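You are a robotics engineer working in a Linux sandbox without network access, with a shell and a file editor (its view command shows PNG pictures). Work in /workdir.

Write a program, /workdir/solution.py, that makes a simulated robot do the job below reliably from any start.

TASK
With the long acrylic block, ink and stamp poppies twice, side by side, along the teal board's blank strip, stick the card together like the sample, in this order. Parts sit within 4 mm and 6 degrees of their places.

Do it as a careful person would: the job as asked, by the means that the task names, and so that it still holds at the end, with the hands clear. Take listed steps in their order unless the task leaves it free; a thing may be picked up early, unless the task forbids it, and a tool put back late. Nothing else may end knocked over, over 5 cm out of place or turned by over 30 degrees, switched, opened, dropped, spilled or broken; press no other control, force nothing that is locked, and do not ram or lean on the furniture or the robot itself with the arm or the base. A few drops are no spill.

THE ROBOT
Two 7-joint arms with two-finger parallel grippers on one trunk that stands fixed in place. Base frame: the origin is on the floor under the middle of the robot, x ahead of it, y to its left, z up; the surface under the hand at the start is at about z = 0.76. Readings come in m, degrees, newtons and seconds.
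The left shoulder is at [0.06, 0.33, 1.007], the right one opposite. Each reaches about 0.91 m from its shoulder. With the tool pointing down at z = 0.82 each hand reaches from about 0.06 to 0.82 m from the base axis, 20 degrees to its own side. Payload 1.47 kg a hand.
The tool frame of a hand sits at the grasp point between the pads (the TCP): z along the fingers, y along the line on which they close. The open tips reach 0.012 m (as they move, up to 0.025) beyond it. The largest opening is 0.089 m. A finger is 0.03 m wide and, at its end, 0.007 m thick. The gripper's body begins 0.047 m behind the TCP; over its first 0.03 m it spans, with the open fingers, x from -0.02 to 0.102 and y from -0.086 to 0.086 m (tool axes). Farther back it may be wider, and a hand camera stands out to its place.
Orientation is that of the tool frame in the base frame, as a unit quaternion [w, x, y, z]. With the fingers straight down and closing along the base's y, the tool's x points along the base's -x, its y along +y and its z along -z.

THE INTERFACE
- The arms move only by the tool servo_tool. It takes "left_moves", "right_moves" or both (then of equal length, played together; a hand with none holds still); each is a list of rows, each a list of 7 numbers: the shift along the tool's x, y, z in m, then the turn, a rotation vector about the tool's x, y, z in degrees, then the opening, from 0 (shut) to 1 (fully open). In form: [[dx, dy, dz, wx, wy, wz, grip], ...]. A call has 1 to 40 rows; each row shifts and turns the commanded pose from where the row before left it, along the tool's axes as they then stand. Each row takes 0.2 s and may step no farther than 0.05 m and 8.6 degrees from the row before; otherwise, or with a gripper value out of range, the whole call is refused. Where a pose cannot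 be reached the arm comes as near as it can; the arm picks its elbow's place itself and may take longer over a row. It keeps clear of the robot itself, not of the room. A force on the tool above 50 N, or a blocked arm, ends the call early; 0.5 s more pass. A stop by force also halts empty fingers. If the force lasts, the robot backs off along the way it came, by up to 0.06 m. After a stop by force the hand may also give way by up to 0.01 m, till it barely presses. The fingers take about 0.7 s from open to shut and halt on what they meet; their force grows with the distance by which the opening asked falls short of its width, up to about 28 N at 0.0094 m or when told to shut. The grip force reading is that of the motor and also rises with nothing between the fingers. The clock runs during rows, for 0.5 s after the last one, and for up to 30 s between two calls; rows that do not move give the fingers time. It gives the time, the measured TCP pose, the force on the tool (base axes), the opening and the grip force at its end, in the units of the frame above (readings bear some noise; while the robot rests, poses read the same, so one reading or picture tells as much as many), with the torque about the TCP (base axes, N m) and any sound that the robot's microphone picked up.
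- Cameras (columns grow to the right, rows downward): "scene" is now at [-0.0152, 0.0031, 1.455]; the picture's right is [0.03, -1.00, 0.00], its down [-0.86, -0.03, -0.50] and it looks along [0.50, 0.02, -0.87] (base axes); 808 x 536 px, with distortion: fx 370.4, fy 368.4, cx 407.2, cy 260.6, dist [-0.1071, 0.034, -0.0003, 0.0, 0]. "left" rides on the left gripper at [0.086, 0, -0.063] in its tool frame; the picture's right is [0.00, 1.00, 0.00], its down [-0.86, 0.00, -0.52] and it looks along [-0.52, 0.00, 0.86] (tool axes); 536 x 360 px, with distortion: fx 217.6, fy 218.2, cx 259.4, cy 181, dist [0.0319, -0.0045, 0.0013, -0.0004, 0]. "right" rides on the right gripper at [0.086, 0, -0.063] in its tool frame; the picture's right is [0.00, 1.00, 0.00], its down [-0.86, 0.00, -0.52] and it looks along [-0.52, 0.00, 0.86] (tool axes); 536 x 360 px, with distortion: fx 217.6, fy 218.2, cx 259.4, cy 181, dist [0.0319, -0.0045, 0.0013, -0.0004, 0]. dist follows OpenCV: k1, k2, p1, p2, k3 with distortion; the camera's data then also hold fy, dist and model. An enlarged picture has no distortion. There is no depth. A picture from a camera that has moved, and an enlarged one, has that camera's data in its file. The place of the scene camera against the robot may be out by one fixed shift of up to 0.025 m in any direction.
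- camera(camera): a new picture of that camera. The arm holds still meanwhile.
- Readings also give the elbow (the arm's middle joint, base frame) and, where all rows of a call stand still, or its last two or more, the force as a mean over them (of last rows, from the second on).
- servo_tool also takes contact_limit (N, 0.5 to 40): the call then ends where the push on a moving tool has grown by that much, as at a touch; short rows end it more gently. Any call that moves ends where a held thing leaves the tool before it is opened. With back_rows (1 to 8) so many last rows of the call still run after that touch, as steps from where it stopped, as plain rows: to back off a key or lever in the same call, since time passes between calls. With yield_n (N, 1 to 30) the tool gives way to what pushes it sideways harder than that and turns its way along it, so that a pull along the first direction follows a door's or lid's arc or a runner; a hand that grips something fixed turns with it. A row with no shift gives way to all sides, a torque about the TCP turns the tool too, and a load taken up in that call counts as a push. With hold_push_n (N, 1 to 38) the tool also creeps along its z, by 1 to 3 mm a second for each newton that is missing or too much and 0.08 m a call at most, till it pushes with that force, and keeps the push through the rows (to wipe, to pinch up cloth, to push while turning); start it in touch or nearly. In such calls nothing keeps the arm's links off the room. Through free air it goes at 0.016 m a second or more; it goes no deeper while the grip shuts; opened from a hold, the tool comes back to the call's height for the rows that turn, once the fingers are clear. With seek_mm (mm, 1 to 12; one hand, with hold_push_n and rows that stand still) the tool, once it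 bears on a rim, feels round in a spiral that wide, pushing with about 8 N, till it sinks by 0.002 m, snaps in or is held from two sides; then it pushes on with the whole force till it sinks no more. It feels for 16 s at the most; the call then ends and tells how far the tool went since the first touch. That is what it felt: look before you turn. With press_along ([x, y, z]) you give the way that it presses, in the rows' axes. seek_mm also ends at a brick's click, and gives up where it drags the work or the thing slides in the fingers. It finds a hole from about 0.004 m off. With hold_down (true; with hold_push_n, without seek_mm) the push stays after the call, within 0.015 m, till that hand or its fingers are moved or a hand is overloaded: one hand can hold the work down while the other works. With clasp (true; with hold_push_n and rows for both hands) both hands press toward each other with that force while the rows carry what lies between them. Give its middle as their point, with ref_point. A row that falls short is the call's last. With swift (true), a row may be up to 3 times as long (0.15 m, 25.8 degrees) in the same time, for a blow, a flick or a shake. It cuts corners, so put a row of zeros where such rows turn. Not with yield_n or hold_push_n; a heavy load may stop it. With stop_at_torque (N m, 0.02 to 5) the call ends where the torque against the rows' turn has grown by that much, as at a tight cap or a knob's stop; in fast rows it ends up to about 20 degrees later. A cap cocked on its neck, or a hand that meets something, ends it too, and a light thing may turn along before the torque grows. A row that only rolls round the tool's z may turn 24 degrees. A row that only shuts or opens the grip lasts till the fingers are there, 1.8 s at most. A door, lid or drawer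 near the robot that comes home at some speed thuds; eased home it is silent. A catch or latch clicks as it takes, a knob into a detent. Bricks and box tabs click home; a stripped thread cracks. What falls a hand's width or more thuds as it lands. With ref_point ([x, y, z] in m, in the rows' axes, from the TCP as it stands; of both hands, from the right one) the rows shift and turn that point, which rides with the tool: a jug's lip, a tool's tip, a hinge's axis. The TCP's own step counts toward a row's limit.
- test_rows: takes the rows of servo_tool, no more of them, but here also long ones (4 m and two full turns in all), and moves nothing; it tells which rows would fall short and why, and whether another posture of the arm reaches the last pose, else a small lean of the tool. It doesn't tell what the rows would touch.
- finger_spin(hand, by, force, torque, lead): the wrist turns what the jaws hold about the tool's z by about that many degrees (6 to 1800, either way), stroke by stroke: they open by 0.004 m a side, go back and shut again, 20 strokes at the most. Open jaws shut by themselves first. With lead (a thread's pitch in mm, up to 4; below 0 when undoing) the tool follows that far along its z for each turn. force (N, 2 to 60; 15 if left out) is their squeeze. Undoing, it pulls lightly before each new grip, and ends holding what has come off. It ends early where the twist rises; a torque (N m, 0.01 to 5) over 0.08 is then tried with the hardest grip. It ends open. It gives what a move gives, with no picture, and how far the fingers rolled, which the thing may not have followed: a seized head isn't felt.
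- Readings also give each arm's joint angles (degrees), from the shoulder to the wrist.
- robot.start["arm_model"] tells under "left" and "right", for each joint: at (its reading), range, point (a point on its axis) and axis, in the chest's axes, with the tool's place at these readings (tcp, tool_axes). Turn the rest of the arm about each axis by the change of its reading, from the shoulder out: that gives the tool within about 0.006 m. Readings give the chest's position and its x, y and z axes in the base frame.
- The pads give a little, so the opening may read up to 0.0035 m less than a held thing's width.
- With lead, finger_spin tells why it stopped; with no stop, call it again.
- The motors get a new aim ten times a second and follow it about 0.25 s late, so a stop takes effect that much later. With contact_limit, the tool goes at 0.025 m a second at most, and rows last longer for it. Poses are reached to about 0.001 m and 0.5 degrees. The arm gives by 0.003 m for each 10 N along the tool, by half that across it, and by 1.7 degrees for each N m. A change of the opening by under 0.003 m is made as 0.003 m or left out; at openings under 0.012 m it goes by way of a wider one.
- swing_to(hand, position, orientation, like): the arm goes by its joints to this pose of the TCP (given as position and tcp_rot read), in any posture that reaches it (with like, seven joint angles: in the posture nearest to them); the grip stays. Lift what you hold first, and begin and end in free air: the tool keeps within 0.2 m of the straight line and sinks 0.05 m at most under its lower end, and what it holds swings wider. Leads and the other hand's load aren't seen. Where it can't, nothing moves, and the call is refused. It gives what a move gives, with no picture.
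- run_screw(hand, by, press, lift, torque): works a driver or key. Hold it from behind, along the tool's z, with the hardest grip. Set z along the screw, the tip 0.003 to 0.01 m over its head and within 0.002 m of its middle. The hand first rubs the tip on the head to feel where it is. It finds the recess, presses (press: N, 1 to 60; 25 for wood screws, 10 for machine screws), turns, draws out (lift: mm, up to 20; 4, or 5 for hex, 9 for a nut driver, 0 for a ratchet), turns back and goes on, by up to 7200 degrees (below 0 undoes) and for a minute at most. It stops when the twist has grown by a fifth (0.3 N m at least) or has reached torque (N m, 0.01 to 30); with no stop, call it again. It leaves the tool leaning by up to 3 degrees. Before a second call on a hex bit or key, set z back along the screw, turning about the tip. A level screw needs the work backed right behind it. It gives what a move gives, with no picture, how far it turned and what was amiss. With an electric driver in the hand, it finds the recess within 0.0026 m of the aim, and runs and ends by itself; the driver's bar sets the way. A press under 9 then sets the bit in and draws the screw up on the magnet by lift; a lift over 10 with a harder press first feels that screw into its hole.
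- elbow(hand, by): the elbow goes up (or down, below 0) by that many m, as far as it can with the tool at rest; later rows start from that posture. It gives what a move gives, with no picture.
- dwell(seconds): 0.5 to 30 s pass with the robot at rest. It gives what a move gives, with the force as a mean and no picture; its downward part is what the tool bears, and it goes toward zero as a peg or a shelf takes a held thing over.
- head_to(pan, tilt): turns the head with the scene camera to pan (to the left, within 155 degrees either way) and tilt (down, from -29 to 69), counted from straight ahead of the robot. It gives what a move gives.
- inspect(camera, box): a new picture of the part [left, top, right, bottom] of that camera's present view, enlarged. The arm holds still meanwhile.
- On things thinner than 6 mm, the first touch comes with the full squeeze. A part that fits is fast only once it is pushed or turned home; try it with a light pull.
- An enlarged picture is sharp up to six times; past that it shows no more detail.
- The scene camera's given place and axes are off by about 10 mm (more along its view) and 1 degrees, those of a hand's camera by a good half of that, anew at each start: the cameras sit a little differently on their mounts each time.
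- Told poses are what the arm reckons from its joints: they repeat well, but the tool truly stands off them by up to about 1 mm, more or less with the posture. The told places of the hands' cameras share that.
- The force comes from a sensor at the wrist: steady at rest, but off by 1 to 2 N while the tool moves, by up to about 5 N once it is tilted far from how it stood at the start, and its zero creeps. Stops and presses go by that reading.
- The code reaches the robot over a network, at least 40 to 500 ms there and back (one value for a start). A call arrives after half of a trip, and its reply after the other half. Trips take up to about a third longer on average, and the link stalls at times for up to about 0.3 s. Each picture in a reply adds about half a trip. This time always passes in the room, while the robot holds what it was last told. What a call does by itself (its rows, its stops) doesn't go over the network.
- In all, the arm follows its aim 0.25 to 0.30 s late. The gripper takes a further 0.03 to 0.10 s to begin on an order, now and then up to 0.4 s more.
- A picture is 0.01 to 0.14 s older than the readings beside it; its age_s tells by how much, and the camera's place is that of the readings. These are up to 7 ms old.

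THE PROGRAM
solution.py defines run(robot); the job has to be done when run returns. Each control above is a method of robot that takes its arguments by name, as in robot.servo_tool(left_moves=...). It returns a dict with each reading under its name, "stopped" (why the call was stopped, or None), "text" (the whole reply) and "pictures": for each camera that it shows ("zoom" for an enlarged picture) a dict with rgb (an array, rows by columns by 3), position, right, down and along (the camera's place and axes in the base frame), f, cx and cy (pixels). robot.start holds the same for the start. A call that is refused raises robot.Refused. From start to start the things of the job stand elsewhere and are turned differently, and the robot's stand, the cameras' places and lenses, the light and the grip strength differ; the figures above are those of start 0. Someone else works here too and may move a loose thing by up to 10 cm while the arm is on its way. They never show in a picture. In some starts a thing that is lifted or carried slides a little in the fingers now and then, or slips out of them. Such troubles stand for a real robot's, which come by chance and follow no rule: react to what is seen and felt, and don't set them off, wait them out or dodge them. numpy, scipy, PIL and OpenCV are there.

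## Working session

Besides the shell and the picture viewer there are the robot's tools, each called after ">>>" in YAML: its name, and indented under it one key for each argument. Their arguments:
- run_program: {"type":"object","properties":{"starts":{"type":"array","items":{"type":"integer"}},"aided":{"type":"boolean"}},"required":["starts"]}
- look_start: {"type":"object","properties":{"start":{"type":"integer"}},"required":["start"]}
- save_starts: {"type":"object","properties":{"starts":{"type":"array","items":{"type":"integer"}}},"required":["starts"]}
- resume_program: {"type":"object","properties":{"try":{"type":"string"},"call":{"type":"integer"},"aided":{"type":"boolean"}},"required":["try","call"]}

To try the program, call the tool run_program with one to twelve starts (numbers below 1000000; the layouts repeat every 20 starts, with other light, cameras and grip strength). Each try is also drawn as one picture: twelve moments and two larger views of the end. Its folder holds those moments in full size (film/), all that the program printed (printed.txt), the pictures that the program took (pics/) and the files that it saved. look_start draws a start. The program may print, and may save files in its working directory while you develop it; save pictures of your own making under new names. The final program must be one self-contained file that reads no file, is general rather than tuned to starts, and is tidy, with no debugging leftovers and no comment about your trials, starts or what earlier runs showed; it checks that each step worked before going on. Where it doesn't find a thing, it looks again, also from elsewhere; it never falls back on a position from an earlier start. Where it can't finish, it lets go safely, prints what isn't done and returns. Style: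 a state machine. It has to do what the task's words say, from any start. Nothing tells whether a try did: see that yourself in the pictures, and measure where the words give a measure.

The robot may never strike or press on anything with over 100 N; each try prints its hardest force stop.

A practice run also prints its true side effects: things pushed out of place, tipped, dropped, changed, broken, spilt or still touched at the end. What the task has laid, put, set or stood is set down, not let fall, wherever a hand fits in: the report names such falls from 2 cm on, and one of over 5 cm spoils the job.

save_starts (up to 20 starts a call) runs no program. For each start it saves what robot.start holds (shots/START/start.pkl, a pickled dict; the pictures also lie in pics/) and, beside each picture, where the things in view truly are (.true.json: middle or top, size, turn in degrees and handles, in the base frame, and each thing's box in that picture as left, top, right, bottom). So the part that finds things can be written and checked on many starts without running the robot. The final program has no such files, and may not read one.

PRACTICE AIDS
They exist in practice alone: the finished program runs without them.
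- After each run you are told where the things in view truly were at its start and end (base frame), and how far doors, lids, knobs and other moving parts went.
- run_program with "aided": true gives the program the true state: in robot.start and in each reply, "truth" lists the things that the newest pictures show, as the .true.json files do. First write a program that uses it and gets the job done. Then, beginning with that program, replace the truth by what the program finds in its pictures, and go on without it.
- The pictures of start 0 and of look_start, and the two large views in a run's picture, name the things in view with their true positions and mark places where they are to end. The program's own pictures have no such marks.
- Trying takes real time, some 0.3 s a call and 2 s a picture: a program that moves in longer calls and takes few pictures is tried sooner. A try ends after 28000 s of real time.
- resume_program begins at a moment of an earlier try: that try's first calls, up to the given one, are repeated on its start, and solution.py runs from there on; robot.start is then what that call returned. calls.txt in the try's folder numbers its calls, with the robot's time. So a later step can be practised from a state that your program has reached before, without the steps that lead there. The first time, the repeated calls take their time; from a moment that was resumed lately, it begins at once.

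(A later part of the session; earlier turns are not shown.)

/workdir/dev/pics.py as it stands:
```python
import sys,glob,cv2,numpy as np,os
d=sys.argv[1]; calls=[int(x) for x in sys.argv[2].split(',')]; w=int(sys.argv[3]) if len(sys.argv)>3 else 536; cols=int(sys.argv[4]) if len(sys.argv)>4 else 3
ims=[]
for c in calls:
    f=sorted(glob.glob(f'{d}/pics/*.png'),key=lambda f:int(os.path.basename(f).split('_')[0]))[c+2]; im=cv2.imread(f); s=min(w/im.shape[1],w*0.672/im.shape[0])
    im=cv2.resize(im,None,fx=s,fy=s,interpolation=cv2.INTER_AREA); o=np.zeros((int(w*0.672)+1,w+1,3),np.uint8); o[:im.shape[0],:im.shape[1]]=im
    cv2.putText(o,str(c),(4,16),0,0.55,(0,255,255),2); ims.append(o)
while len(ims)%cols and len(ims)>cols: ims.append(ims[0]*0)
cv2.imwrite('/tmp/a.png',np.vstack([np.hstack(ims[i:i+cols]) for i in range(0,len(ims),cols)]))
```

>>> run_program:
  starts: [67,72,110,111,112,113,114,115,116,117,118,119]
  aided: true

```text
start 67: the program ran to its end; ended at 947 s after 581 calls; force stops 0; side effects: none; picture: runs/099_start67/film.png
truly, at the start (base frame, m): long acrylic block middle [0.592, -0.325, 0.772], turned 92.0 degrees; blank strip middle [0.337, -0.112, 0.78], turned -90.0 degrees; red dotted border middle [0.415, -0.112, 0.78], turned -90.0 degrees; red dotted border middle [0.457, -0.112, 0.78], turned -90.0 degrees; green banner middle [0.453, 0.22, 0.78], turned -90.0 degrees; red paper poppy middle [0.393, 0.258, 0.78], turned -90.0 degrees; orange paper poppy middle [0.393, 0.186, 0.78], turned -90.0 degrees; black poppy centre middle [0.329, 0.258, 0.781], turned -90.0 degrees; black poppy centre middle [0.329, 0.186, 0.781], turned -90.0 degrees; sample card easel middle [0.454, 0.06, 0.831], turned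 -90.0 degrees; black ink pad middle [0.408, -0.281, 0.769], turned -5.0 degrees; teal layout board middle [0.385, 0.06, 0.769], turned -90.0 degrees; cream card base middle [0.345, 0.06, 0.772], turned -90.0 degrees; poppy field cling stamp middle [0.592, -0.325, 0.762], turned -88.0 degrees; grid paper middle [0.686, 0.098, 0.763], its own corners [[0.547, 0.314, 0.763], [0.546, -0.118, 0.763], [0.825, -0.119, 0.763], [0.826, 0.313, 0.763]], 100% lying open; dragonfly cling stamp middle [0.696, 0.248, 0.767], turned -79.0 degrees
truly, at the end (base frame, m): long acrylic block middle [0.593, -0.327, 0.772], turned 91.0 degrees; blank strip middle [0.355, 0.059, 0.774], turned -90.0 degrees; red dotted border middle [0.319, 0.059, 0.774], turned -90.0 degrees; red dotted border middle [0.391, 0.059, 0.774], turned -90.0 degrees; green banner middle [0.301, 0.091, 0.774], turned -90.0 degrees; red paper poppy middle [0.299, 0.039, 0.774], turned -90.0 degrees; orange paper poppy middle [0.3, 0.007, 0.774], turned -89.0 degrees; black poppy centre middle [0.301, 0.037, 0.777], turned -90.0 degrees; black poppy centre middle [0.3, 0.006, 0.777], turned -91.0 degrees; stamp cleaner spray trigger middle [0.548, -0.62, 0.94], turned to -0.0 degrees (shut 0.0, open 20.0); stamp cleaner spray middle [0.575, -0.635, 0.872], turned -30.0 degrees; black ink pad middle [0.408, -0.281, 0.769], turned -3.0 degrees; stamp scrub pad middle [0.595, -0.5, 0.767], turned -93.0 degrees; plate of the stamping platform middle [0.626, 0.62, 0.775], turned to -0.2 degrees (shut 0.0, open 108.0); butterfly cling stamp middle [0.63, 0.62, 0.77], turned 90.0 degrees; poppy field cling stamp middle [0.593, -0.327, 0.762], turned -89.0 degrees
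truly, parts that move: plate of the stamping platform turns from 0 (shut) to 108 (open) degrees: -0.2 at the start, -0.2 to -0.2 on the way, -0.2 at the end; stamp cleaner spray trigger turns from 0 (shut) to 20 (open) degrees: -0 at the start, -0 to -0 on the way, -0 at the end; poppy stamp case lid turns from 0 (shut) to 184 (open) degrees: -0 at the start, -0 to -0 on the way, -0 at the end
The card is stamped and stuck together.

start 72: the program ran to its end; ended at 746 s after 576 calls; force stops 0; side effects: none; picture: runs/099_start72/film.png
truly, at the start (base frame, m): long acrylic block middle [0.533, -0.257, 0.772], turned 44.0 degrees; blank strip middle [0.287, -0.112, 0.78], turned -90.0 degrees; red dotted border middle [0.365, -0.112, 0.78], turned -90.0 degrees; red dotted border middle [0.407, -0.112, 0.78], turned -90.0 degrees; green banner middle [0.403, 0.22, 0.78], turned -90.0 degrees; red paper poppy middle [0.343, 0.258, 0.78], turned -90.0 degrees; orange paper poppy middle [0.343, 0.186, 0.78], turned -90.0 degrees; black poppy centre middle [0.279, 0.258, 0.781], turned -90.0 degrees; black poppy centre middle [0.279, 0.186, 0.781], turned -90.0 degrees; sample card easel middle [0.404, 0.06, 0.831], turned -90.0 degrees; teal layout board middle [0.335, 0.06, 0.769], turned -90.0 degrees; cream card base middle [0.295, 0.06, 0.772], turned -90.0 degrees; black ink pad middle [0.332, -0.272, 0.769], turned -8.0 degrees; grid paper middle [0.634, 0.104, 0.763], its own corners [[0.495, 0.321, 0.763], [0.494, -0.111, 0.763], [0.773, -0.112, 0.763], [0.774, 0.32, 0.763]], 100% lying open; poppy field cling stamp middle [0.533, -0.257, 0.762], turned -136.0 degrees; folded white card base middle [0.653, 0.129, 0.764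], its own corners [[0.602, 0.199, 0.765], [0.601, 0.059, 0.765], [0.601, 0.059, 0.764], [0.602, 0.199, 0.764]], 52% lying open
truly, at the end (base frame, m): long acrylic block middle [0.533, -0.257, 0.772], turned 44.0 degrees; blank strip middle [0.308, 0.06, 0.774], turned -90.0 degrees; red dotted border middle [0.272, 0.06, 0.774], turned -89.0 degrees; red dotted border middle [0.344, 0.06, 0.774], turned -89.0 degrees; green banner middle [0.254, 0.092, 0.774], turned -90.0 degrees; red paper poppy middle [0.251, 0.039, 0.774], turned -92.0 degrees; orange paper poppy middle [0.253, 0.008, 0.774], turned -93.0 degrees; black poppy centre middle [0.252, 0.039, 0.777], turned -90.0 degrees; black poppy centre middle [0.254, 0.008, 0.777], turned -90.0 degrees; stamp cleaner spray trigger middle [0.498, -0.62, 0.94], turned to -0.0 degrees (shut 0.0, open 20.0); stamp cleaner spray middle [0.525, -0.635, 0.872], turned -30.0 degrees; stamp scrub pad middle [0.545, -0.5, 0.767], turned -93.0 degrees; black ink pad middle [0.337, -0.269, 0.769], turned -7.0 degrees; plate of the stamping platform middle [0.576, 0.62, 0.775], turned to -0.2 degrees (shut 0.0, open 108.0); butterfly cling stamp middle [0.58, 0.62, 0.77], turned 90.0 degrees; stamping platform middle [0.588, 0.62, 0.77], turned -90.0 degrees
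truly, parts that move: plate of the stamping platform turns from 0 (shut) to 108 (open) degrees: -0.2 at the start, -0.2 to -0.2 on the way, -0.2 at the end; stamp cleaner spray trigger turns from 0 (shut) to 20 (open) degrees: -0 at the start, -0 to -0 on the way, -0 at the end; poppy stamp case lid turns from 0 (shut) to 184 (open) degrees: -0 at the start, -0 to -0 on the way, -0 at the end
The card is stamped and stuck together.

start 110: the program ran to its end; ended at 673 s after 613 calls; force stops 0; side effects: pc orange is still touched; picture: runs/099_start110/film.png
truly, at the start (base frame, m): long acrylic block middle [0.539, -0.444, 0.772], turned 21.0 degrees; blank strip middle [0.337, -0.212, 0.78], turned -90.0 degrees; red dotted border middle [0.415, -0.212, 0.78], turned -90.0 degrees; red dotted border middle [0.457, -0.212, 0.78], turned -90.0 degrees; green banner middle [0.453, 0.12, 0.78], turned -90.0 degrees; red paper poppy middle [0.393, 0.158, 0.78], turned -90.0 degrees; orange paper poppy middle [0.393, 0.086, 0.78], turned -90.0 degrees; black poppy centre middle [0.329, 0.158, 0.781], turned -90.0 degrees; black poppy centre middle [0.329, 0.086, 0.781], turned -90.0 degrees; sample card easel middle [0.454, -0.04, 0.831], turned -90.0 degrees; teal layout board middle [0.385, -0.04, 0.769], turned -90.0 degrees; cream card base middle [0.345, -0.04, 0.772], turned -90.0 degrees; black ink pad middle [0.403, -0.387, 0.769], turned -2.0 degrees; grid paper middle [0.686, -0.002, 0.763], its own corners [[0.547, 0.214, 0.763], [0.546, -0.218, 0.763], [0.825, -0.219, 0.763], [0.826, 0.213, 0.763]], 100% lying open; folded white card base middle [0.704, 0.022, 0.764], its own corners [[0.653, 0.092, 0.765], [0.653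, -0.048, 0.765], [0.653, -0.048, 0.764], [0.653, 0.092, 0.764]], 52% lying open; white card strip middle [0.702, -0.005, 0.765], its own corners [[0.675, 0.066, 0.766], [0.672, -0.074, 0.765], [0.729, -0.075, 0.765], [0.732, 0.064, 0.766]], 100% lying open
truly, at the end (base frame, m): long acrylic block middle [0.541, -0.444, 0.772], turned 21.0 degrees; blank strip middle [0.357, -0.04, 0.774], turned -90.0 degrees; red dotted border middle [0.321, -0.039, 0.774], turned -89.0 degrees; red dotted border middle [0.392, -0.04, 0.774], turned -90.0 degrees; green banner middle [0.452, 0.12, 0.78], turned -90.0 degrees; red paper poppy middle [0.392, 0.158, 0.78], turned -90.0 degrees; orange paper poppy middle [0.334, 0.505, 1.046], turned -86.0 degrees; black poppy centre middle [0.328, 0.158, 0.781], turned -90.0 degrees; black poppy centre middle [0.328, 0.086, 0.781], turned -90.0 degrees; stamp cleaner spray trigger middle [0.548, -0.72, 0.94], turned to -0.0 degrees (shut 0.0, open 20.0); black ink pad middle [0.406, -0.384, 0.769], turned -2.0 degrees; poppy field cling stamp middle [0.541, -0.444, 0.762], turned -159.0 degrees; stamp cleaner spray middle [0.575, -0.735, 0.872], turned -30.0 degrees; stamp scrub pad middle [0.595, -0.6, 0.767], turned -93.0 degrees; plate of the stamping platform middle [0.626, 0.52, 0.775], turned to -0.2 degrees (shut 0.0, open 108.0); butterfly cling stamp middle [0.63, 0.52, 0.77], turned 90.0 degrees
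truly, parts that move: plate of the stamping platform turns from 0 (shut) to 108 (open) degrees: -0.2 at the start, -0.2 to -0.2 on the way, -0.2 at the end; stamp cleaner spray trigger turns from 0 (shut) to 20 (open) degrees: -0 at the start, -0 to -0 on the way, -0 at the end
check_print: stopped in row 9 (right hand): the held thing left the tool; the commanded pose is now the measured one
find: the orange poppy is nowhere in sight
recover: the orange poppy is nowhere in sight
recover: the orange poppy is nowhere in sight
recover: the orange poppy is nowhere in sight
recover: the orange poppy is nowhere in sight
recover: the orange poppy is nowhere in sight
recover: the orange poppy is nowhere in sight
recover: the orange poppy is nowhere in sight
recover: the orange poppy is nowhere in sight
Not done: the orange poppy is not stuck on; the red poppy is not stuck on; the banner is not stuck on; the orange poppy's centre is not stuck on; the red poppy's centre is not stuck on.

start 111: the program ran to its end; ended at 692 s after 542 calls; force stops 0; side effects: none; picture: runs/099_start111/film.png
truly, at the start (base frame, m): long acrylic block middle [0.545, -0.174, 0.772], turned 84.0 degrees; blank strip middle [0.287, -0.012, 0.78], turned -90.0 degrees; red dotted border middle [0.365, -0.012, 0.78], turned -90.0 degrees; red dotted border middle [0.407, -0.012, 0.78], turned -90.0 degrees; green banner middle [0.403, 0.32, 0.78], turned -90.0 degrees; red paper poppy middle [0.343, 0.358, 0.78], turned -90.0 degrees; orange paper poppy middle [0.343, 0.286, 0.78], turned -90.0 degrees; black poppy centre middle [0.279, 0.358, 0.781], turned -90.0 degrees; black poppy centre middle [0.279, 0.286, 0.781], turned -90.0 degrees; sample card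 easel middle [0.404, 0.16, 0.831], turned -90.0 degrees; poppy field cling stamp middle [0.545, -0.174, 0.762], turned -96.0 degrees; teal layout board middle [0.335, 0.16, 0.769], turned -90.0 degrees; cream card base middle [0.295, 0.16, 0.772], turned -90.0 degrees; dragonfly cling stamp middle [0.641, 0.353, 0.767], turned -79.0 degrees; grid paper middle [0.63, 0.203, 0.763], its own corners [[0.492, 0.42, 0.763], [0.489, -0.012, 0.763], [0.769, -0.014, 0.763], [0.771, 0.418, 0.763]], 100% lying open; folded white card base middle [0.649, 0.227, 0.764], its own corners [[0.598, 0.298, 0.765], [0.597, 0.158, 0.765], [0.597, 0.158, 0.764], [0.598, 0.298, 0.764]], 52% lying open
truly, at the end (base frame, m): long acrylic block middle [0.545, -0.175, 0.772], turned 84.0 degrees; blank strip middle [0.306, 0.16, 0.774], turned -89.0 degrees; red dotted border middle [0.27, 0.159, 0.774], turned -89.0 degrees; red dotted border middle [0.341, 0.16, 0.774], turned -89.0 degrees; green banner middle [0.251, 0.192, 0.774], turned -89.0 degrees; red paper poppy middle [0.252, 0.138, 0.774], turned -90.0 degrees; orange paper poppy middle [0.251, 0.108, 0.774], turned -89.0 degrees; black poppy centre middle [0.251, 0.138, 0.777], turned -90.0 degrees; black poppy centre middle [0.251, 0.108, 0.777], turned -90.0 degrees; stamp cleaner spray trigger middle [0.498, -0.52, 0.94], turned to -0.0 degrees (shut 0.0, open 20.0); stamp cleaner spray middle [0.525, -0.535, 0.872], turned -30.0 degrees; stamp scrub pad middle [0.545, -0.4, 0.767], turned -93.0 degrees; black ink pad middle [0.342, -0.231, 0.769], turned 0.0 degrees; sample card easel middle [0.4, 0.16, 0.831], turned -90.0 degrees; plate of the stamping platform middle [0.576, 0.72, 0.775], turned to -0.2 degrees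 (shut 0.0, open 108.0); butterfly cling stamp middle [0.58, 0.72, 0.77], turned 90.0 degrees
truly, parts that move: stamp cleaner spray trigger turns from 0 (shut) to 20 (open) degrees: -0 at the start, -0 to -0 on the way, -0 at the end; plate of the stamping platform turns from 0 (shut) to 108 (open) degrees: -0.2 at the start, -0.2 to -0.2 on the way, -0.2 at the end
The card is stamped and stuck together.

start 112: the program ran to its end; ended at 765 s after 578 calls; force stops 0; side effects: none; picture: runs/099_start112/film.png
truly, at the start (base frame, m): long acrylic block middle [0.533, -0.257, 0.772], turned 44.0 degrees; blank strip middle [0.287, -0.112, 0.78], turned -90.0 degrees; red dotted border middle [0.365, -0.112, 0.78], turned -90.0 degrees; red dotted border middle [0.407, -0.112, 0.78], turned -90.0 degrees; green banner middle [0.403, 0.22, 0.78], turned -90.0 degrees; red paper poppy middle [0.343, 0.258, 0.78], turned -90.0 degrees; orange paper poppy middle [0.343, 0.186, 0.78], turned -90.0 degrees; black poppy centre middle [0.279, 0.258, 0.781], turned -90.0 degrees; black poppy centre middle [0.279, 0.186, 0.781], turned -90.0 degrees; sample card easel middle [0.404, 0.06, 0.831], turned -90.0 degrees; cream card base middle [0.295, 0.06, 0.772], turned -90.0 degrees; teal layout board middle [0.335, 0.06, 0.769], turned -90.0 degrees; black ink pad middle [0.332, -0.272, 0.769], turned -8.0 degrees; poppy field cling stamp middle [0.533, -0.257, 0.762], turned -136.0 degrees; grid paper middle [0.634, 0.104, 0.763], its own corners [[0.495, 0.321, 0.763], [0.494, -0.111, 0.763], [0.773, -0.112, 0.763], [0.774, 0.32, 0.763]], 100% lying open; white card strip middle [0.651, 0.102, 0.765], its own corners [[0.624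, 0.173, 0.766], [0.62, 0.033, 0.765], [0.677, 0.032, 0.765], [0.681, 0.171, 0.766]], 100% lying open
truly, at the end (base frame, m): long acrylic block middle [0.533, -0.257, 0.772], turned 44.0 degrees; blank strip middle [0.308, 0.061, 0.774], turned -89.0 degrees; red dotted border middle [0.273, 0.059, 0.774], turned -89.0 degrees; red dotted border middle [0.343, 0.059, 0.774], turned -89.0 degrees; green banner middle [0.255, 0.092, 0.774], turned -90.0 degrees; red paper poppy middle [0.255, 0.038, 0.774], turned -90.0 degrees; orange paper poppy middle [0.254, 0.007, 0.774], turned -93.0 degrees; black poppy centre middle [0.255, 0.037, 0.777], turned -90.0 degrees; black poppy centre middle [0.255, 0.007, 0.777], turned -90.0 degrees; stamp cleaner spray trigger middle [0.498, -0.62, 0.94], turned to -0.0 degrees (shut 0.0, open 20.0); stamp cleaner spray middle [0.525, -0.635, 0.872], turned -30.0 degrees; stamp scrub pad middle [0.545, -0.5, 0.767], turned -93.0 degrees; black ink pad middle [0.333, -0.272, 0.769], turned -7.0 degrees; plate of the stamping platform middle [0.576, 0.62, 0.775], turned to -0.2 degrees (shut 0.0, open 108.0); butterfly cling stamp middle [0.58, 0.62, 0.77], turned 90.0 degrees; stamping platform middle [0.588, 0.62, 0.77], turned -90.0 degrees
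truly, parts that move: plate of the stamping platform turns from 0 (shut) to 108 (open) degrees: -0.2 at the start, -0.2 to -0.2 on the way, -0.2 at the end; stamp cleaner spray trigger turns from 0 (shut) to 20 (open) degrees: -0 at the start, -0 to -0 on the way, -0 at the end; poppy stamp case lid turns from 0 (shut) to 184 (open) degrees: -0 at the start, -0 to -0 on the way, -0 at the end
The card is stamped and stuck together.

start 113: the program ran to its end; ended at 882 s after 617 calls; force stops 0; side effects: none; picture: runs/099_start113/film.png
truly, at the start (base frame, m): long acrylic block middle [0.617, -0.414, 0.772], turned 9.0 degrees; blank strip middle [0.337, -0.212, 0.78], turned -90.0 degrees; red dotted border middle [0.415, -0.212, 0.78], turned -90.0 degrees; red dotted border middle [0.457, -0.212, 0.78], turned -90.0 degrees; green banner middle [0.453, 0.12, 0.78], turned -90.0 degrees; red paper poppy middle [0.393, 0.158, 0.78], turned -90.0 degrees; orange paper poppy middle [0.393, 0.086, 0.78], turned -90.0 degrees; black poppy centre middle [0.329, 0.158, 0.781], turned -90.0 degrees; black poppy centre middle [0.329, 0.086, 0.781], turned -90.0 degrees; sample card easel middle [0.454, -0.04, 0.831], turned -90.0 degrees; cream card base middle [0.345, -0.04, 0.772], turned -90.0 degrees; teal layout board middle [0.385, -0.04, 0.769], turned -90.0 degrees; black ink pad middle [0.4, -0.427, 0.769], turned 1.0 degrees; poppy field cling stamp middle [0.618, -0.414, 0.762], turned -171.0 degrees; grid paper middle [0.686, -0.002, 0.763], its own corners [[0.547, 0.214, 0.763], [0.546, -0.218, 0.763], [0.825, -0.219, 0.763], [0.826, 0.213, 0.763]], 100% lying open
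truly, at the end (base frame, m): long acrylic block middle [0.618, -0.414, 0.772], turned 9.0 degrees; blank strip middle [0.357, -0.04, 0.774], turned -89.0 degrees; red dotted border middle [0.322, -0.042, 0.774], turned -88.0 degrees; red dotted border middle [0.393, -0.041, 0.774], turned -89.0 degrees; green banner middle [0.303, -0.008, 0.774], turned -91.0 degrees; red paper poppy middle [0.303, -0.061, 0.774], turned -92.0 degrees; orange paper poppy middle [0.303, -0.093, 0.774], turned -93.0 degrees; black poppy centre middle [0.303, -0.06, 0.777], turned -90.0 degrees; black poppy centre middle [0.303, -0.093, 0.777], turned -90.0 degrees; black ink pad middle [0.402, -0.427, 0.769], turned 1.0 degrees; stamp cleaner spray trigger middle [0.548, -0.72, 0.94], turned to -0.0 degrees (shut 0.0, open 20.0); stamp cleaner spray middle [0.575, -0.735, 0.872], turned -30.0 degrees; stamp scrub pad middle [0.595, -0.6, 0.767], turned -93.0 degrees; plate of the stamping platform middle [0.626, 0.52, 0.775], turned to -0.2 degrees (shut 0.0, open 108.0); butterfly cling stamp middle [0.63, 0.52, 0.77], turned 90.0 degrees; poppy field cling stamp middle [0.618, -0.414, 0.762], turned -171.0 degrees
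truly, parts that move: plate of the stamping platform turns from 0 (shut) to 108 (open) degrees: -0.2 at the start, -0.2 to -0.2 on the way, -0.2 at the end; stamp cleaner spray trigger turns from 0 (shut) to 20 (open) degrees: -0 at the start, -0 to -0 on the way, -0 at the end; poppy stamp case lid turns from 0 (shut) to 184 (open) degrees: -0 at the start, -0 to -0 on the way, -0 at the end
The card is stamped and stuck together.

start 114: the program ran to its end; ended at 678 s after 561 calls; force stops 0; side effects: none; picture: runs/099_start114/film.png
truly, at the start (base frame, m): long acrylic block middle [0.617, -0.267, 0.772], turned 63.0 degrees; blank strip middle [0.337, -0.062, 0.78], turned -90.0 degrees; red dotted border middle [0.415, -0.062, 0.78], turned -90.0 degrees; red dotted border middle [0.457, -0.062, 0.78], turned -90.0 degrees; green banner middle [0.453, 0.27, 0.78], turned -90.0 degrees; red paper poppy middle [0.393, 0.308, 0.78], turned -90.0 degrees; orange paper poppy middle [0.393, 0.236, 0.78], turned -90.0 degrees; black poppy centre middle [0.329, 0.308, 0.781], turned -90.0 degrees; black poppy centre middle [0.329, 0.236, 0.781], turned -90.0 degrees; black ink pad middle [0.384, -0.232, 0.769], turned -1.0 degrees; sample card easel middle [0.454, 0.11, 0.831], turned -90.0 degrees; dragonfly cling stamp middle [0.696, 0.298, 0.767], turned -79.0 degrees; teal layout board middle [0.385, 0.11, 0.769], turned -90.0 degrees; poppy field cling stamp middle [0.617, -0.267, 0.762], turned -117.0 degrees; cream card base middle [0.345, 0.11, 0.772], turned -90.0 degrees; poppy stamp case lid middle [0.749, 0.35, 0.777], turned to -0.0 degrees (shut 0.0, open 184.0)
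truly, at the end (base frame, m): long acrylic block middle [0.617, -0.267, 0.772], turned 63.0 degrees; blank strip middle [0.359, 0.11, 0.774], turned -90.0 degrees; red dotted border middle [0.323, 0.11, 0.774], turned -89.0 degrees; red dotted border middle [0.395, 0.11, 0.774], turned -89.0 degrees; green banner middle [0.305, 0.142, 0.774], turned -91.0 degrees; red paper poppy middle [0.304, 0.088, 0.774], turned -93.0 degrees; orange paper poppy middle [0.304, 0.057, 0.774], turned -92.0 degrees; black poppy centre middle [0.303, 0.087, 0.777], turned -84.0 degrees; black poppy centre middle [0.305, 0.058, 0.777], turned -91.0 degrees; stamp cleaner spray trigger middle [0.548, -0.57, 0.94], turned to -0.0 degrees (shut 0.0, open 20.0); stamp cleaner spray middle [0.575, -0.585, 0.872], turned -30.0 degrees; stamp scrub pad middle [0.595, -0.45, 0.767], turned -93.0 degrees; black ink pad middle [0.385, -0.23, 0.769], turned -1.0 degrees; plate of the stamping platform middle [0.626, 0.67, 0.775], turned to -0.2 degrees (shut 0.0, open 108.0)
truly, parts that move: poppy stamp case lid turns from 0 (shut) to 184 (open) degrees: -0 at the start, -0 to -0 on the way, -0 at the end; plate of the stamping platform turns from 0 (shut) to 108 (open) degrees: -0.2 at the start, -0.2 to -0.2 on the way, -0.2 at the end; stamp cleaner spray trigger turns from 0 (shut) to 20 (open) degrees: -0 at the start, -0 to -0 on the way, -0 at the end
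The card is stamped and stuck together.

start 115: the program ran to its end; ended at 731 s after 553 calls; force stops 0; side effects: none; picture: runs/099_start115/film.png
truly, at the start (base frame, m): long acrylic block middle [0.537, -0.312, 0.772], turned -156.0 degrees; blank strip middle [0.287, -0.112, 0.78], turned -90.0 degrees; red dotted border middle [0.365, -0.112, 0.78], turned -90.0 degrees; red dotted border middle [0.407, -0.112, 0.78], turned -90.0 degrees; green banner middle [0.403, 0.22, 0.78], turned -90.0 degrees; red paper poppy middle [0.343, 0.258, 0.78], turned -90.0 degrees; orange paper poppy middle [0.343, 0.186, 0.78], turned -90.0 degrees; black poppy centre middle [0.279, 0.258, 0.781], turned -90.0 degrees; black poppy centre middle [0.279, 0.186, 0.781], turned -90.0 degrees; black ink pad middle [0.361, -0.273, 0.769], turned -9.0 degrees; sample card easel middle [0.404, 0.06, 0.831], turned -90.0 degrees; poppy field cling stamp middle [0.537, -0.311, 0.762], turned 24.0 degrees; teal layout board middle [0.335, 0.06, 0.769], turned -90.0 degrees; cream card base middle [0.295, 0.06, 0.772], turned -90.0 degrees; dragonfly cling stamp middle [0.646, 0.248, 0.767], turned -79.0 degrees; grid paper middle [0.636, 0.098, 0.763], its own corners [[0.497, 0.314, 0.763], [0.496, -0.118, 0.763], [0.775, -0.119, 0.763], [0.776, 0.313, 0.763]], 100% lying open
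truly, at the end (base frame, m): long acrylic block middle [0.537, -0.312, 0.772], turned -156.0 degrees; blank strip middle [0.306, 0.06, 0.774], turned -89.0 degrees; red dotted border middle [0.27, 0.059, 0.774], turned -89.0 degrees; red dotted border middle [0.342, 0.059, 0.774], turned -89.0 degrees; green banner middle [0.252, 0.092, 0.774], turned -89.0 degrees; red paper poppy middle [0.253, 0.038, 0.774], turned -89.0 degrees; orange paper poppy middle [0.252, 0.007, 0.774], turned -90.0 degrees; black poppy centre middle [0.252, 0.038, 0.777], turned -91.0 degrees; black poppy centre middle [0.251, 0.008, 0.777], turned -90.0 degrees; stamp cleaner spray trigger middle [0.498, -0.62, 0.94], turned to -0.0 degrees (shut 0.0, open 20.0); stamp cleaner spray middle [0.525, -0.635, 0.872], turned -30.0 degrees; stamp scrub pad middle [0.545, -0.5, 0.767], turned -93.0 degrees; black ink pad middle [0.36, -0.272, 0.769], turned -8.0 degrees; plate of the stamping platform middle [0.576, 0.62, 0.775], turned to -0.2 degrees (shut 0.0, open 108.0); butterfly cling stamp middle [0.58, 0.62, 0.77], turned 90.0 degrees; stamping platform middle [0.588, 0.62, 0.77], turned -90.0 degrees
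truly, parts that move: plate of the stamping platform turns from 0 (shut) to 108 (open) degrees: -0.2 at the start, -0.2 to -0.2 on the way, -0.2 at the end; stamp cleaner spray trigger turns from 0 (shut) to 20 (open) degrees: -0 at the start, -0 to -0 on the way, -0 at the end; poppy stamp case lid turns from 0 (shut) to 184 (open) degrees: -0 at the start, -0 to -0 on the way, -0 at the end
The card is stamped and stuck together.

start 116: the program ran to its end; ended at 723 s after 574 calls; force stops 0; side effects: none; picture: runs/099_start116/film.png
truly, at the start (base frame, m): long acrylic block middle [0.607, -0.317, 0.772], turned -178.0 degrees; blank strip middle [0.387, -0.112, 0.78], turned -90.0 degrees; red dotted border middle [0.465, -0.112, 0.78], turned -90.0 degrees; red dotted border middle [0.507, -0.112, 0.78], turned -90.0 degrees; green banner middle [0.503, 0.22, 0.78], turned -90.0 degrees; red paper poppy middle [0.443, 0.258, 0.78], turned -90.0 degrees; orange paper poppy middle [0.443, 0.186, 0.78], turned -90.0 degrees; black poppy centre middle [0.379, 0.258, 0.781], turned -90.0 degrees; black poppy centre middle [0.379, 0.186, 0.781], turned -90.0 degrees; black ink pad middle [0.457, -0.34, 0.769], turned 1.0 degrees; sample card easel middle [0.504, 0.06, 0.831], turned -90.0 degrees; cream card base middle [0.395, 0.06, 0.772], turned -90.0 degrees; teal layout board middle [0.435, 0.06, 0.769], turned -90.0 degrees; poppy field cling stamp middle [0.607, -0.317, 0.762], turned 2.0 degrees
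truly, at the end (base frame, m): long acrylic block middle [0.608, -0.318, 0.772], turned -178.0 degrees; blank strip middle [0.405, 0.06, 0.774], turned -91.0 degrees; red dotted border middle [0.37, 0.059, 0.774], turned -91.0 degrees; red dotted border middle [0.441, 0.059, 0.774], turned -91.0 degrees; green banner middle [0.352, 0.092, 0.774], turned -90.0 degrees; red paper poppy middle [0.351, 0.039, 0.774], turned -90.0 degrees; orange paper poppy middle [0.35, 0.007, 0.774], turned -92.0 degrees; black poppy centre middle [0.351, 0.038, 0.777], turned -90.0 degrees; black poppy centre middle [0.351, 0.007, 0.777], turned -90.0 degrees; stamp cleaner spray trigger middle [0.598, -0.62, 0.94], turned to -0.0 degrees (shut 0.0, open 20.0); black ink pad middle [0.454, -0.338, 0.769], turned 1.0 degrees; stamp cleaner spray middle [0.625, -0.635, 0.872], turned -30.0 degrees; stamp scrub pad middle [0.645, -0.5, 0.767], turned -93.0 degrees; poppy field cling stamp middle [0.608, -0.318, 0.762], turned 2.0 degrees
truly, parts that move: stamp cleaner spray trigger turns from 0 (shut) to 20 (open) degrees: -0 at the start, -0 to -0 on the way, -0 at the end; poppy stamp case lid turns from 0 (shut) to 184 (open) degrees: -0 at the start, -0 to -0 on the way, -0 at the end
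The card is stamped and stuck together.

start 117: the program ran to its end; ended at 806 s after 629 calls; force stops 0; side effects: none; picture: runs/099_start117/film.png
truly, at the start (base frame, m): long acrylic block middle [0.658, -0.31, 0.772], turned 156.0 degrees; blank strip middle [0.387, -0.162, 0.78], turned -90.0 degrees; red dotted border middle [0.465, -0.162, 0.78], turned -90.0 degrees; red dotted border middle [0.507, -0.162, 0.78], turned -90.0 degrees; green banner middle [0.503, 0.17, 0.78], turned -90.0 degrees; red paper poppy middle [0.443, 0.208, 0.78], turned -90.0 degrees; orange paper poppy middle [0.443, 0.136, 0.78], turned -90.0 degrees; black poppy centre middle [0.379, 0.208, 0.781], turned -90.0 degrees; black poppy centre middle [0.379, 0.136, 0.781], turned -90.0 degrees; sample card easel middle [0.504, 0.01, 0.831], turned -90.0 degrees; cream card base middle [0.395, 0.01, 0.772], turned -90.0 degrees; teal layout board middle [0.435, 0.01, 0.769], turned -90.0 degrees; black ink pad middle [0.474, -0.349, 0.769], turned -5.0 degrees; poppy field cling stamp middle [0.658, -0.31, 0.762], turned -24.0 degrees; grid paper middle [0.736, 0.048, 0.763], its own corners [[0.597, 0.264, 0.763], [0.596, -0.168, 0.763], [0.875, -0.169, 0.763], [0.876, 0.263, 0.763]], 100% lying open; dragonfly cling stamp middle [0.746, 0.198, 0.767], turned -79.0 degrees
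truly, at the end (base frame, m): long acrylic block middle [0.659, -0.31, 0.772], turned 156.0 degrees; blank strip middle [0.407, 0.011, 0.774], turned -90.0 degrees; red dotted border middle [0.371, 0.01, 0.774], turned -90.0 degrees; red dotted border middle [0.441, 0.01, 0.774], turned -90.0 degrees; green banner middle [0.352, 0.042, 0.774], turned -90.0 degrees; red paper poppy middle [0.352, -0.011, 0.774], turned -90.0 degrees; orange paper poppy middle [0.351, -0.043, 0.774], turned -90.0 degrees; black poppy centre middle [0.352, -0.013, 0.777], turned -90.0 degrees; black poppy centre middle [0.352, -0.043, 0.777], turned -90.0 degrees; stamp cleaner spray trigger middle [0.598, -0.67, 0.94], turned to -0.0 degrees (shut 0.0, open 20.0); black ink pad middle [0.468, -0.349, 0.769], turned -4.0 degrees; stamp cleaner spray middle [0.625, -0.685, 0.872], turned -30.0 degrees; stamp scrub pad middle [0.645, -0.55, 0.767], turned -93.0 degrees
truly, parts that move: stamp cleaner spray trigger turns from 0 (shut) to 20 (open) degrees: -0 at the start, -0 to -0 on the way, -0 at the end; poppy stamp case lid turns from 0 (shut) to 184 (open) degrees: -0 at the start, -0 to -0 on the way, -0 at the end
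stamp: stopped in row 1 (right hand): the held thing left the tool; the commanded pose is now the measured one
The card is stamped and stuck together.

start 118: the program ran to its end; ended at 777 s after 589 calls; force stops 0; side effects: none; picture: runs/099_start118/film.png
truly, at the start (base frame, m): long acrylic block middle [0.704, -0.342, 0.772], turned 159.0 degrees; blank strip middle [0.437, -0.162, 0.78], turned -90.0 degrees; red dotted border middle [0.515, -0.162, 0.78], turned -90.0 degrees; red dotted border middle [0.557, -0.162, 0.78], turned -90.0 degrees; green banner middle [0.553, 0.17, 0.78], turned -90.0 degrees; red paper poppy middle [0.493, 0.208, 0.78], turned -90.0 degrees; orange paper poppy middle [0.493, 0.136, 0.78], turned -90.0 degrees; black poppy centre middle [0.429, 0.208, 0.781], turned -90.0 degrees; black poppy centre middle [0.429, 0.136, 0.781], turned -90.0 degrees; black ink pad middle [0.493, -0.322, 0.769], turned -5.0 degrees; sample card easel middle [0.554, 0.01, 0.831], turned -90.0 degrees; poppy field cling stamp middle [0.704, -0.342, 0.762], turned -21.0 degrees; cream card base middle [0.445, 0.01, 0.772], turned -90.0 degrees; teal layout board middle [0.485, 0.01, 0.769], turned -90.0 degrees; stamp cleaner spray trigger middle [0.648, -0.67, 0.94], turned to -0.0 degrees (shut 0.0, open 20.0); stamp scrub pad middle [0.695, -0.55, 0.767], turned -93.0 degrees
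truly, at the end (base frame, m): long acrylic block middle [0.704, -0.341, 0.772], turned 159.0 degrees; blank strip middle [0.458, 0.01, 0.774], turned -90.0 degrees; red dotted border middle [0.422, 0.009, 0.774], turned -90.0 degrees; red dotted border middle [0.493, 0.009, 0.774], turned -90.0 degrees; green banner middle [0.404, 0.042, 0.774], turned -90.0 degrees; red paper poppy middle [0.403, -0.011, 0.774], turned -92.0 degrees; orange paper poppy middle [0.403, -0.042, 0.774], turned -92.0 degrees; black poppy centre middle [0.404, -0.011, 0.777], turned -48.0 degrees; black poppy centre middle [0.403, -0.043, 0.777], turned -90.0 degrees; stamp cleaner spray trigger middle [0.648, -0.67, 0.94], turned to -0.0 degrees (shut 0.0, open 20.0); black ink pad middle [0.491, -0.32, 0.769], turned -7.0 degrees; stamp cleaner spray middle [0.675, -0.685, 0.872], turned -30.0 degrees
truly, parts that move: stamp cleaner spray trigger turns from 0 (shut) to 20 (open) degrees: -0 at the start, -0 to -0 on the way, -0 at the end; poppy stamp case lid turns from 0 (shut) to 184 (open) degrees: -0 at the start, -0 to -0 on the way, -0 at the end
lay: stopped in row 9 (left hand): the held thing left the tool; the commanded pose is now the measured one
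The card is stamped and stuck together.

start 119: the program ran to its end; ended at 816 s after 594 calls; force stops 0; side effects: none; picture: runs/099_start119/film.png
truly, at the start (base frame, m): long acrylic block middle [0.579, -0.339, 0.772], turned -146.0 degrees; blank strip middle [0.337, -0.162, 0.78], turned -90.0 degrees; red dotted border middle [0.415, -0.162, 0.78], turned -90.0 degrees; red dotted border middle [0.457, -0.162, 0.78], turned -90.0 degrees; green banner middle [0.453, 0.17, 0.78], turned -90.0 degrees; red paper poppy middle [0.393, 0.208, 0.78], turned -90.0 degrees; orange paper poppy middle [0.393, 0.136, 0.78], turned -90.0 degrees; black poppy centre middle [0.329, 0.208, 0.781], turned -90.0 degrees; black poppy centre middle [0.329, 0.136, 0.781], turned -90.0 degrees; black ink pad middle [0.392, -0.327, 0.769], turned -5.0 degrees; sample card easel middle [0.454, 0.01, 0.831], turned -90.0 degrees; teal layout board middle [0.385, 0.01, 0.769], turned -90.0 degrees; cream card base middle [0.345, 0.01, 0.772], turned -90.0 degrees; poppy field cling stamp middle [0.578, -0.339, 0.762], turned 34.0 degrees; grid paper middle [0.686, 0.048, 0.763], its own corners [[0.547, 0.264, 0.763], [0.546, -0.168, 0.763], [0.825, -0.169, 0.763], [0.826, 0.263, 0.763]], 100% lying open; white card strip middle [0.702, 0.045, 0.765], its own corners [[0.675, 0.116, 0.766], [0.672, -0.024, 0.765], [0.729, -0.025, 0.765], [0.732, 0.114, 0.766]], 100% lying open
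truly, at the end (base frame, m): long acrylic block middle [0.578, -0.339, 0.772], turned -145.0 degrees; blank strip middle [0.356, 0.01, 0.774], turned -89.0 degrees; red dotted border middle [0.321, 0.01, 0.774], turned -88.0 degrees; red dotted border middle [0.392, 0.009, 0.774], turned -89.0 degrees; green banner middle [0.303, 0.042, 0.774], turned -88.0 degrees; red paper poppy middle [0.303, -0.01, 0.774], turned -89.0 degrees; orange paper poppy middle [0.303, -0.042, 0.774], turned -88.0 degrees; black poppy centre middle [0.302, -0.012, 0.777], turned -91.0 degrees; black poppy centre middle [0.302, -0.042, 0.777], turned -94.0 degrees; stamp cleaner spray trigger middle [0.548, -0.67, 0.94], turned to -0.0 degrees (shut 0.0, open 20.0); black ink pad middle [0.393, -0.327, 0.769], turned -5.0 degrees; stamp cleaner spray middle [0.575, -0.685, 0.872], turned -30.0 degrees; stamp scrub pad middle [0.595, -0.55, 0.767], turned -93.0 degrees; plate of the stamping platform middle [0.626, 0.57, 0.775], turned to -0.2 degrees (shut 0.0, open 108.0); poppy field cling stamp middle [0.578, -0.339, 0.762], turned 35.0 degrees; butterfly cling stamp middle [0.63, 0.57, 0.77], turned 90.0 degrees
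truly, parts that move: plate of the stamping platform turns from 0 (shut) to 108 (open) degrees: -0.2 at the start, -0.2 to -0.2 on the way, -0.2 at the end; stamp cleaner spray trigger turns from 0 (shut) to 20 (open) degrees: -0 at the start, -0 to -0 on the way, -0 at the end; poppy stamp case lid turns from 0 (shut) to 184 (open) degrees: -0 at the start, -0 to -0 on the way, -0 at the end
The card is stamped and stuck together.
```

```bash
cd /workdir; grep -h FINAL runs/099_*/log.txt | cut -c1-260; grep -n "orange" runs/099_start110/log.txt | head -5; n=$(grep -n "^FIND orange poppy " runs/099_start110/log.txt | head -1 | cut -d: -f1); sed -n "$n,+70p" runs/099_start110/log.txt | cut -c1-200
```

```text
FINAL card [0.343, -0.04, 0.772] -90.0 | blastr 0,0,0,z2 | redbor -2,1,1,z2 | redbor 1,0,0,z2 | greban 149,128,0,z8 | redpop 89,219,0,z8 | orapop 31,597,4,z274 | blacen 25,219,0,z9 | blacen 25,147,0,z9
FINAL card [0.291, 0.16, 0.772] -90.0 | blastr 2,0,1,z2 | redbor -0,-1,1,z2 | redbor 3,0,1,z2 | greban 0,0,1,z2 | redpop 1,-1,0,z2 | orapop 0,-0,1,z2 | blacen 0,-1,0,z5 | blacen 0,-0,0,z5
FINAL card [0.295, 0.06, 0.772] -90.0 | blastr -0,1,1,z2 | redbor -1,-1,1,z2 | redbor 1,-1,1,z2 | greban 0,0,0,z2 | redpop 0,-1,0,z2 | orapop -1,-1,-3,z2 | blacen 0,-2,0,z5 | blacen 0,-1,0,z5
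FINAL card [0.343, -0.04, 0.772] -90.0 | blastr 0,0,1,z2 | redbor -1,-2,2,z2 | redbor 2,-1,1,z2 | greban -0,0,-1,z2 | redpop -0,0,-2,z2 | orapop -0,-1,-3,z2 | blacen -0,1,0,z5 | blacen -0,-1,0,z5
FINAL card [0.345, 0.11, 0.772] -90.0 | blastr 1,0,0,z2 | redbor -1,0,1,z2 | redbor 3,0,1,z2 | greban 0,-0,-1,z2 | redpop -1,-1,-3,z2 | orapop -1,-1,-2,z2 | blacen -2,-2,6,z5 | blacen 0,0,-1,z5
FINAL card [0.292, 0.059, 0.772] -90.0 | blastr 1,1,1,z2 | redbor -1,0,1,z2 | redbor 3,0,1,z2 | greban 0,1,1,z2 | redpop 1,0,1,z2 | orapop 0,0,0,z2 | blacen 0,0,-1,z5 | blacen -1,1,0,z5
FINAL card [0.392, 0.059, 0.772] -90.0 | blastr -0,1,-1,z2 | redbor -2,0,-1,z2 | redbor 1,0,-1,z2 | greban -0,1,0,z2 | redpop -1,1,0,z2 | orapop -2,0,-2,z2 | blacen -1,0,0,z5 | blacen -1,0,0,z5
FINAL card [0.393, 0.01, 0.772] -90.0 | blastr 0,1,0,z2 | redbor -2,0,0,z2 | redbor 0,0,0,z2 | greban -1,0,0,z2 | redpop -1,0,0,z2 | orapop -2,-1,0,z2 | blacen -1,-2,0,z5 | blacen -1,-1,0,z5
FINAL card [0.444, 0.01, 0.772] -90.0 | blastr 1,0,0,z2 | redbor -2,-1,0,z2 | redbor 1,-1,0,z2 | greban 0,0,0,z2 | redpop -1,0,-2,z2 | orapop -1,-0,-2,z2 | blacen 0,0,42,z5 | blacen -1,-1,0,z5
FINAL card [0.343, 0.01, 0.772] -90.0 | blastr -1,0,1,z2 | redbor -2,0,2,z2 | redbor 1,-1,1,z2 | greban -0,0,2,z2 | redpop -0,1,1,z2 | orapop -0,-0,2,z2 | blacen -1,-1,-1,z5 | blacen -1,-0,-4,z5
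FINAL card [0.341, 0.059, 0.772] -90.0 | blastr 0,0,0,z2 | redbor -2,0,0,z2 | redbor 2,0,0,z2 | greban -0,0,0,z2 | redpop -2,1,0,z2 | orapop -1,0,1,z2 | blacen -0,-1,0,z5 | blacen -1,-1,-1,z5
FINAL card [0.294, 0.06, 0.772] -90.0 | blastr 1,0,0,z2 | redbor -1,0,1,z2 | redbor 2,0,1,z2 | greban 0,0,0,z2 | redpop -3,0,-2,z2 | orapop -1,0,-3,z2 | blacen -2,0,0,z5 | blacen 0,0,0,z5
7:      true orange paper poppy: (393, 86, 780, -90, 0)
369:      true orange paper poppy: (392, 86, 780, -90, 0)
447:FIND orange poppy call 402 t 488.4 cpu 62
449:   see orange poppy (390.8,86.4,-1.6) q 0.93 near (391.5,85.5,-0.6) base 778.8 card (47.3,126.9,-1.0)
450:PICK orange poppy call 407 t 497.9 cpu 62
FIND orange poppy call 402 t 488.4 cpu 62
   pic 88 call 407
   see orange poppy (390.8,86.4,-1.6) q 0.93 near (391.5,85.5,-0.6) base 778.8 card (47.3,126.9,-1.0)
PICK orange poppy call 407 t 497.9 cpu 62
   settle off [0.6, -0.1, -0.1] yaw 0.0 n 412 j7 -73.5
   touch False at [391.4, 86.5, 798.8] tip 773.5 low 798.7 F [0.0, -0.1, 0.3]
      true red dotted border: (321, -39, 774, -89, 0)
      true red dotted border: (392, -40, 774, -90, 0)
      true red paper poppy: (392, 158, 780, -90, 0)
      true orange paper poppy: (391, 86, 780, -90, 0)
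      true black poppy centre: (328, 158, 781, -90, 0)
   open 20.0 gap 24.0 gf 17.7 at [390.5, 86.2, 799.5] F [-0.2, -0.2, 0.2]
   pic 89 call 415
      true orange paper poppy: (391, 86, 780, -91, 0)
   see orange poppy (389.2,87.0,0.8) q 0.81 near (390.5,86.2,-1.5) base 778.8 card (45.7,127.5,1.4)
   held (0.3,1.5,-72.0) hang 20.7 gap 24.0 gf 17.7
      true orange paper poppy: (391, 86, 794, -91, 0)
LAY orange poppy call 416 t 506.2 cpu 63
      true orange paper poppy: (359, -93, 791, -91, 0)
      true orange paper poppy: (302, -92, 792, -91, 0)
      true orange paper poppy: (303, -93, 785, -91, 0)
   pic 90 call 420
   cardfit (342.0,-39.5,-0.5) rel (-0.2,0.5,0.1)
   aim (-40.0,-52.0,0.0)
      true orange paper poppy: (303, -92, 784, -91, 0)
      true orange paper poppy: (303, -91, 784, -90, 0)
      true orange paper poppy: (303, -92, 783, -90, 0)
      true orange paper poppy: (303, -92, 785, -91, 0)
   settle off [-0.3, 0.4, 0.7] yaw -0.3 n 425 j7 -47.9
      true orange paper poppy: (303, -92, 780, -91, 0)
   touch False at [302.4, -91.3, 801.8] tip 775.9 low 801.9 F [0.2, 0.4, 0.2]
      true orange paper poppy: (300, -88, 777, -78, 17)
   open 32.0 gap 32.0 gf 0.2 at [302.4, -91.3, 801.9] F [-0.2, -0.1, -0.1]
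      true orange paper poppy: (291, -82, 795, -104, 85)
FIND orange poppy call 428 t 517.0 cpu 63
      true orange paper poppy: (292, -82, 905, -106, 86)
      true orange paper poppy: (297, -107, 795, 3, 86)
   pic 91 call 431
      true orange paper poppy: (296, -106, 795, 2, 86)
   see orange poppy None q 0.50 near (301.1,-90.5,-0.8) base 772.6
      true orange paper poppy: (297, -106, 905, 3, 86)
      true orange paper poppy: (286, -116, 905, -87, 86)
   pic 92 call 434
   see orange poppy None q 0.44 near (301.1,-90.5,-0.8) base 760.0
   see orange poppy None q 0.44 near (301.1,-90.5,-0.8) base 772.6
   see orange poppy None q 0.45 near (301.1,-90.5,-0.8) base 778.8
      true orange paper poppy: (325, -195, 904, -87, 86)
   pic 93 call 436
   see orange poppy None q 0.53 near (301.1,-90.5,-0.8) base 760.0
   see orange poppy None q 0.54 near (301.1,-90.5,-0.8) base 772.6
   see orange poppy None q 0.55 near (301.1,-90.5,-0.8) base 778.8
      true orange paper poppy: (326, -26, 905, -88, 86)
   pic 94 call 438
      true orange paper poppy: (326, -25, 904, -88, 86)
   see orange poppy None q 0.34 near (301.1,-90.5,-0.8) base 760.0
   see orange poppy None q 0.40 near (301.1,-90.5,-0.8) base 772.6
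   see orange poppy None q 0.40 near (301.1,-90.5,-0.8) base 778.8
      true orange paper poppy: (334, 255, 1045, -88, 87)
      true orange paper poppy: (335, 504, 1046, -87, 86)
   pic 95 call 441
   pic 96 call 442
   see orange poppy None q 0.42 near (301.1,-90.5,-0.8) base 772.6
   pic 97 call 443
   pic 98 call 444
   see orange poppy None q 0.50 near (501.1,-90.5,-0.8) base 772.6
   pic 99 call 445
   pic 100 call 446
   see orange poppy None q 0.40 near (301.1,-340.5,-0.8) base 772.6
   pic 101 call 447
   pic 102 call 448
   see orange poppy None q 0.38 near (301.1,159.5,-0.8) base 772.6
```

```bash
cd /workdir; python3 dev/pics.py runs/099_start110 90,91,92,93 536 2; sed -n 424,432p runs/099_start110/calls.txt | cut -c1-250
```

```text
424 513.6 s servo_tool
425 514.4 s servo_tool
426 515.2 s servo_tool
427 516.2 s servo_tool
428 517.0 s servo_tool
429 518.5 s servo_tool
430 522.9 s servo_tool
431 523.0 s camera
432 524.5 s servo_tool
```

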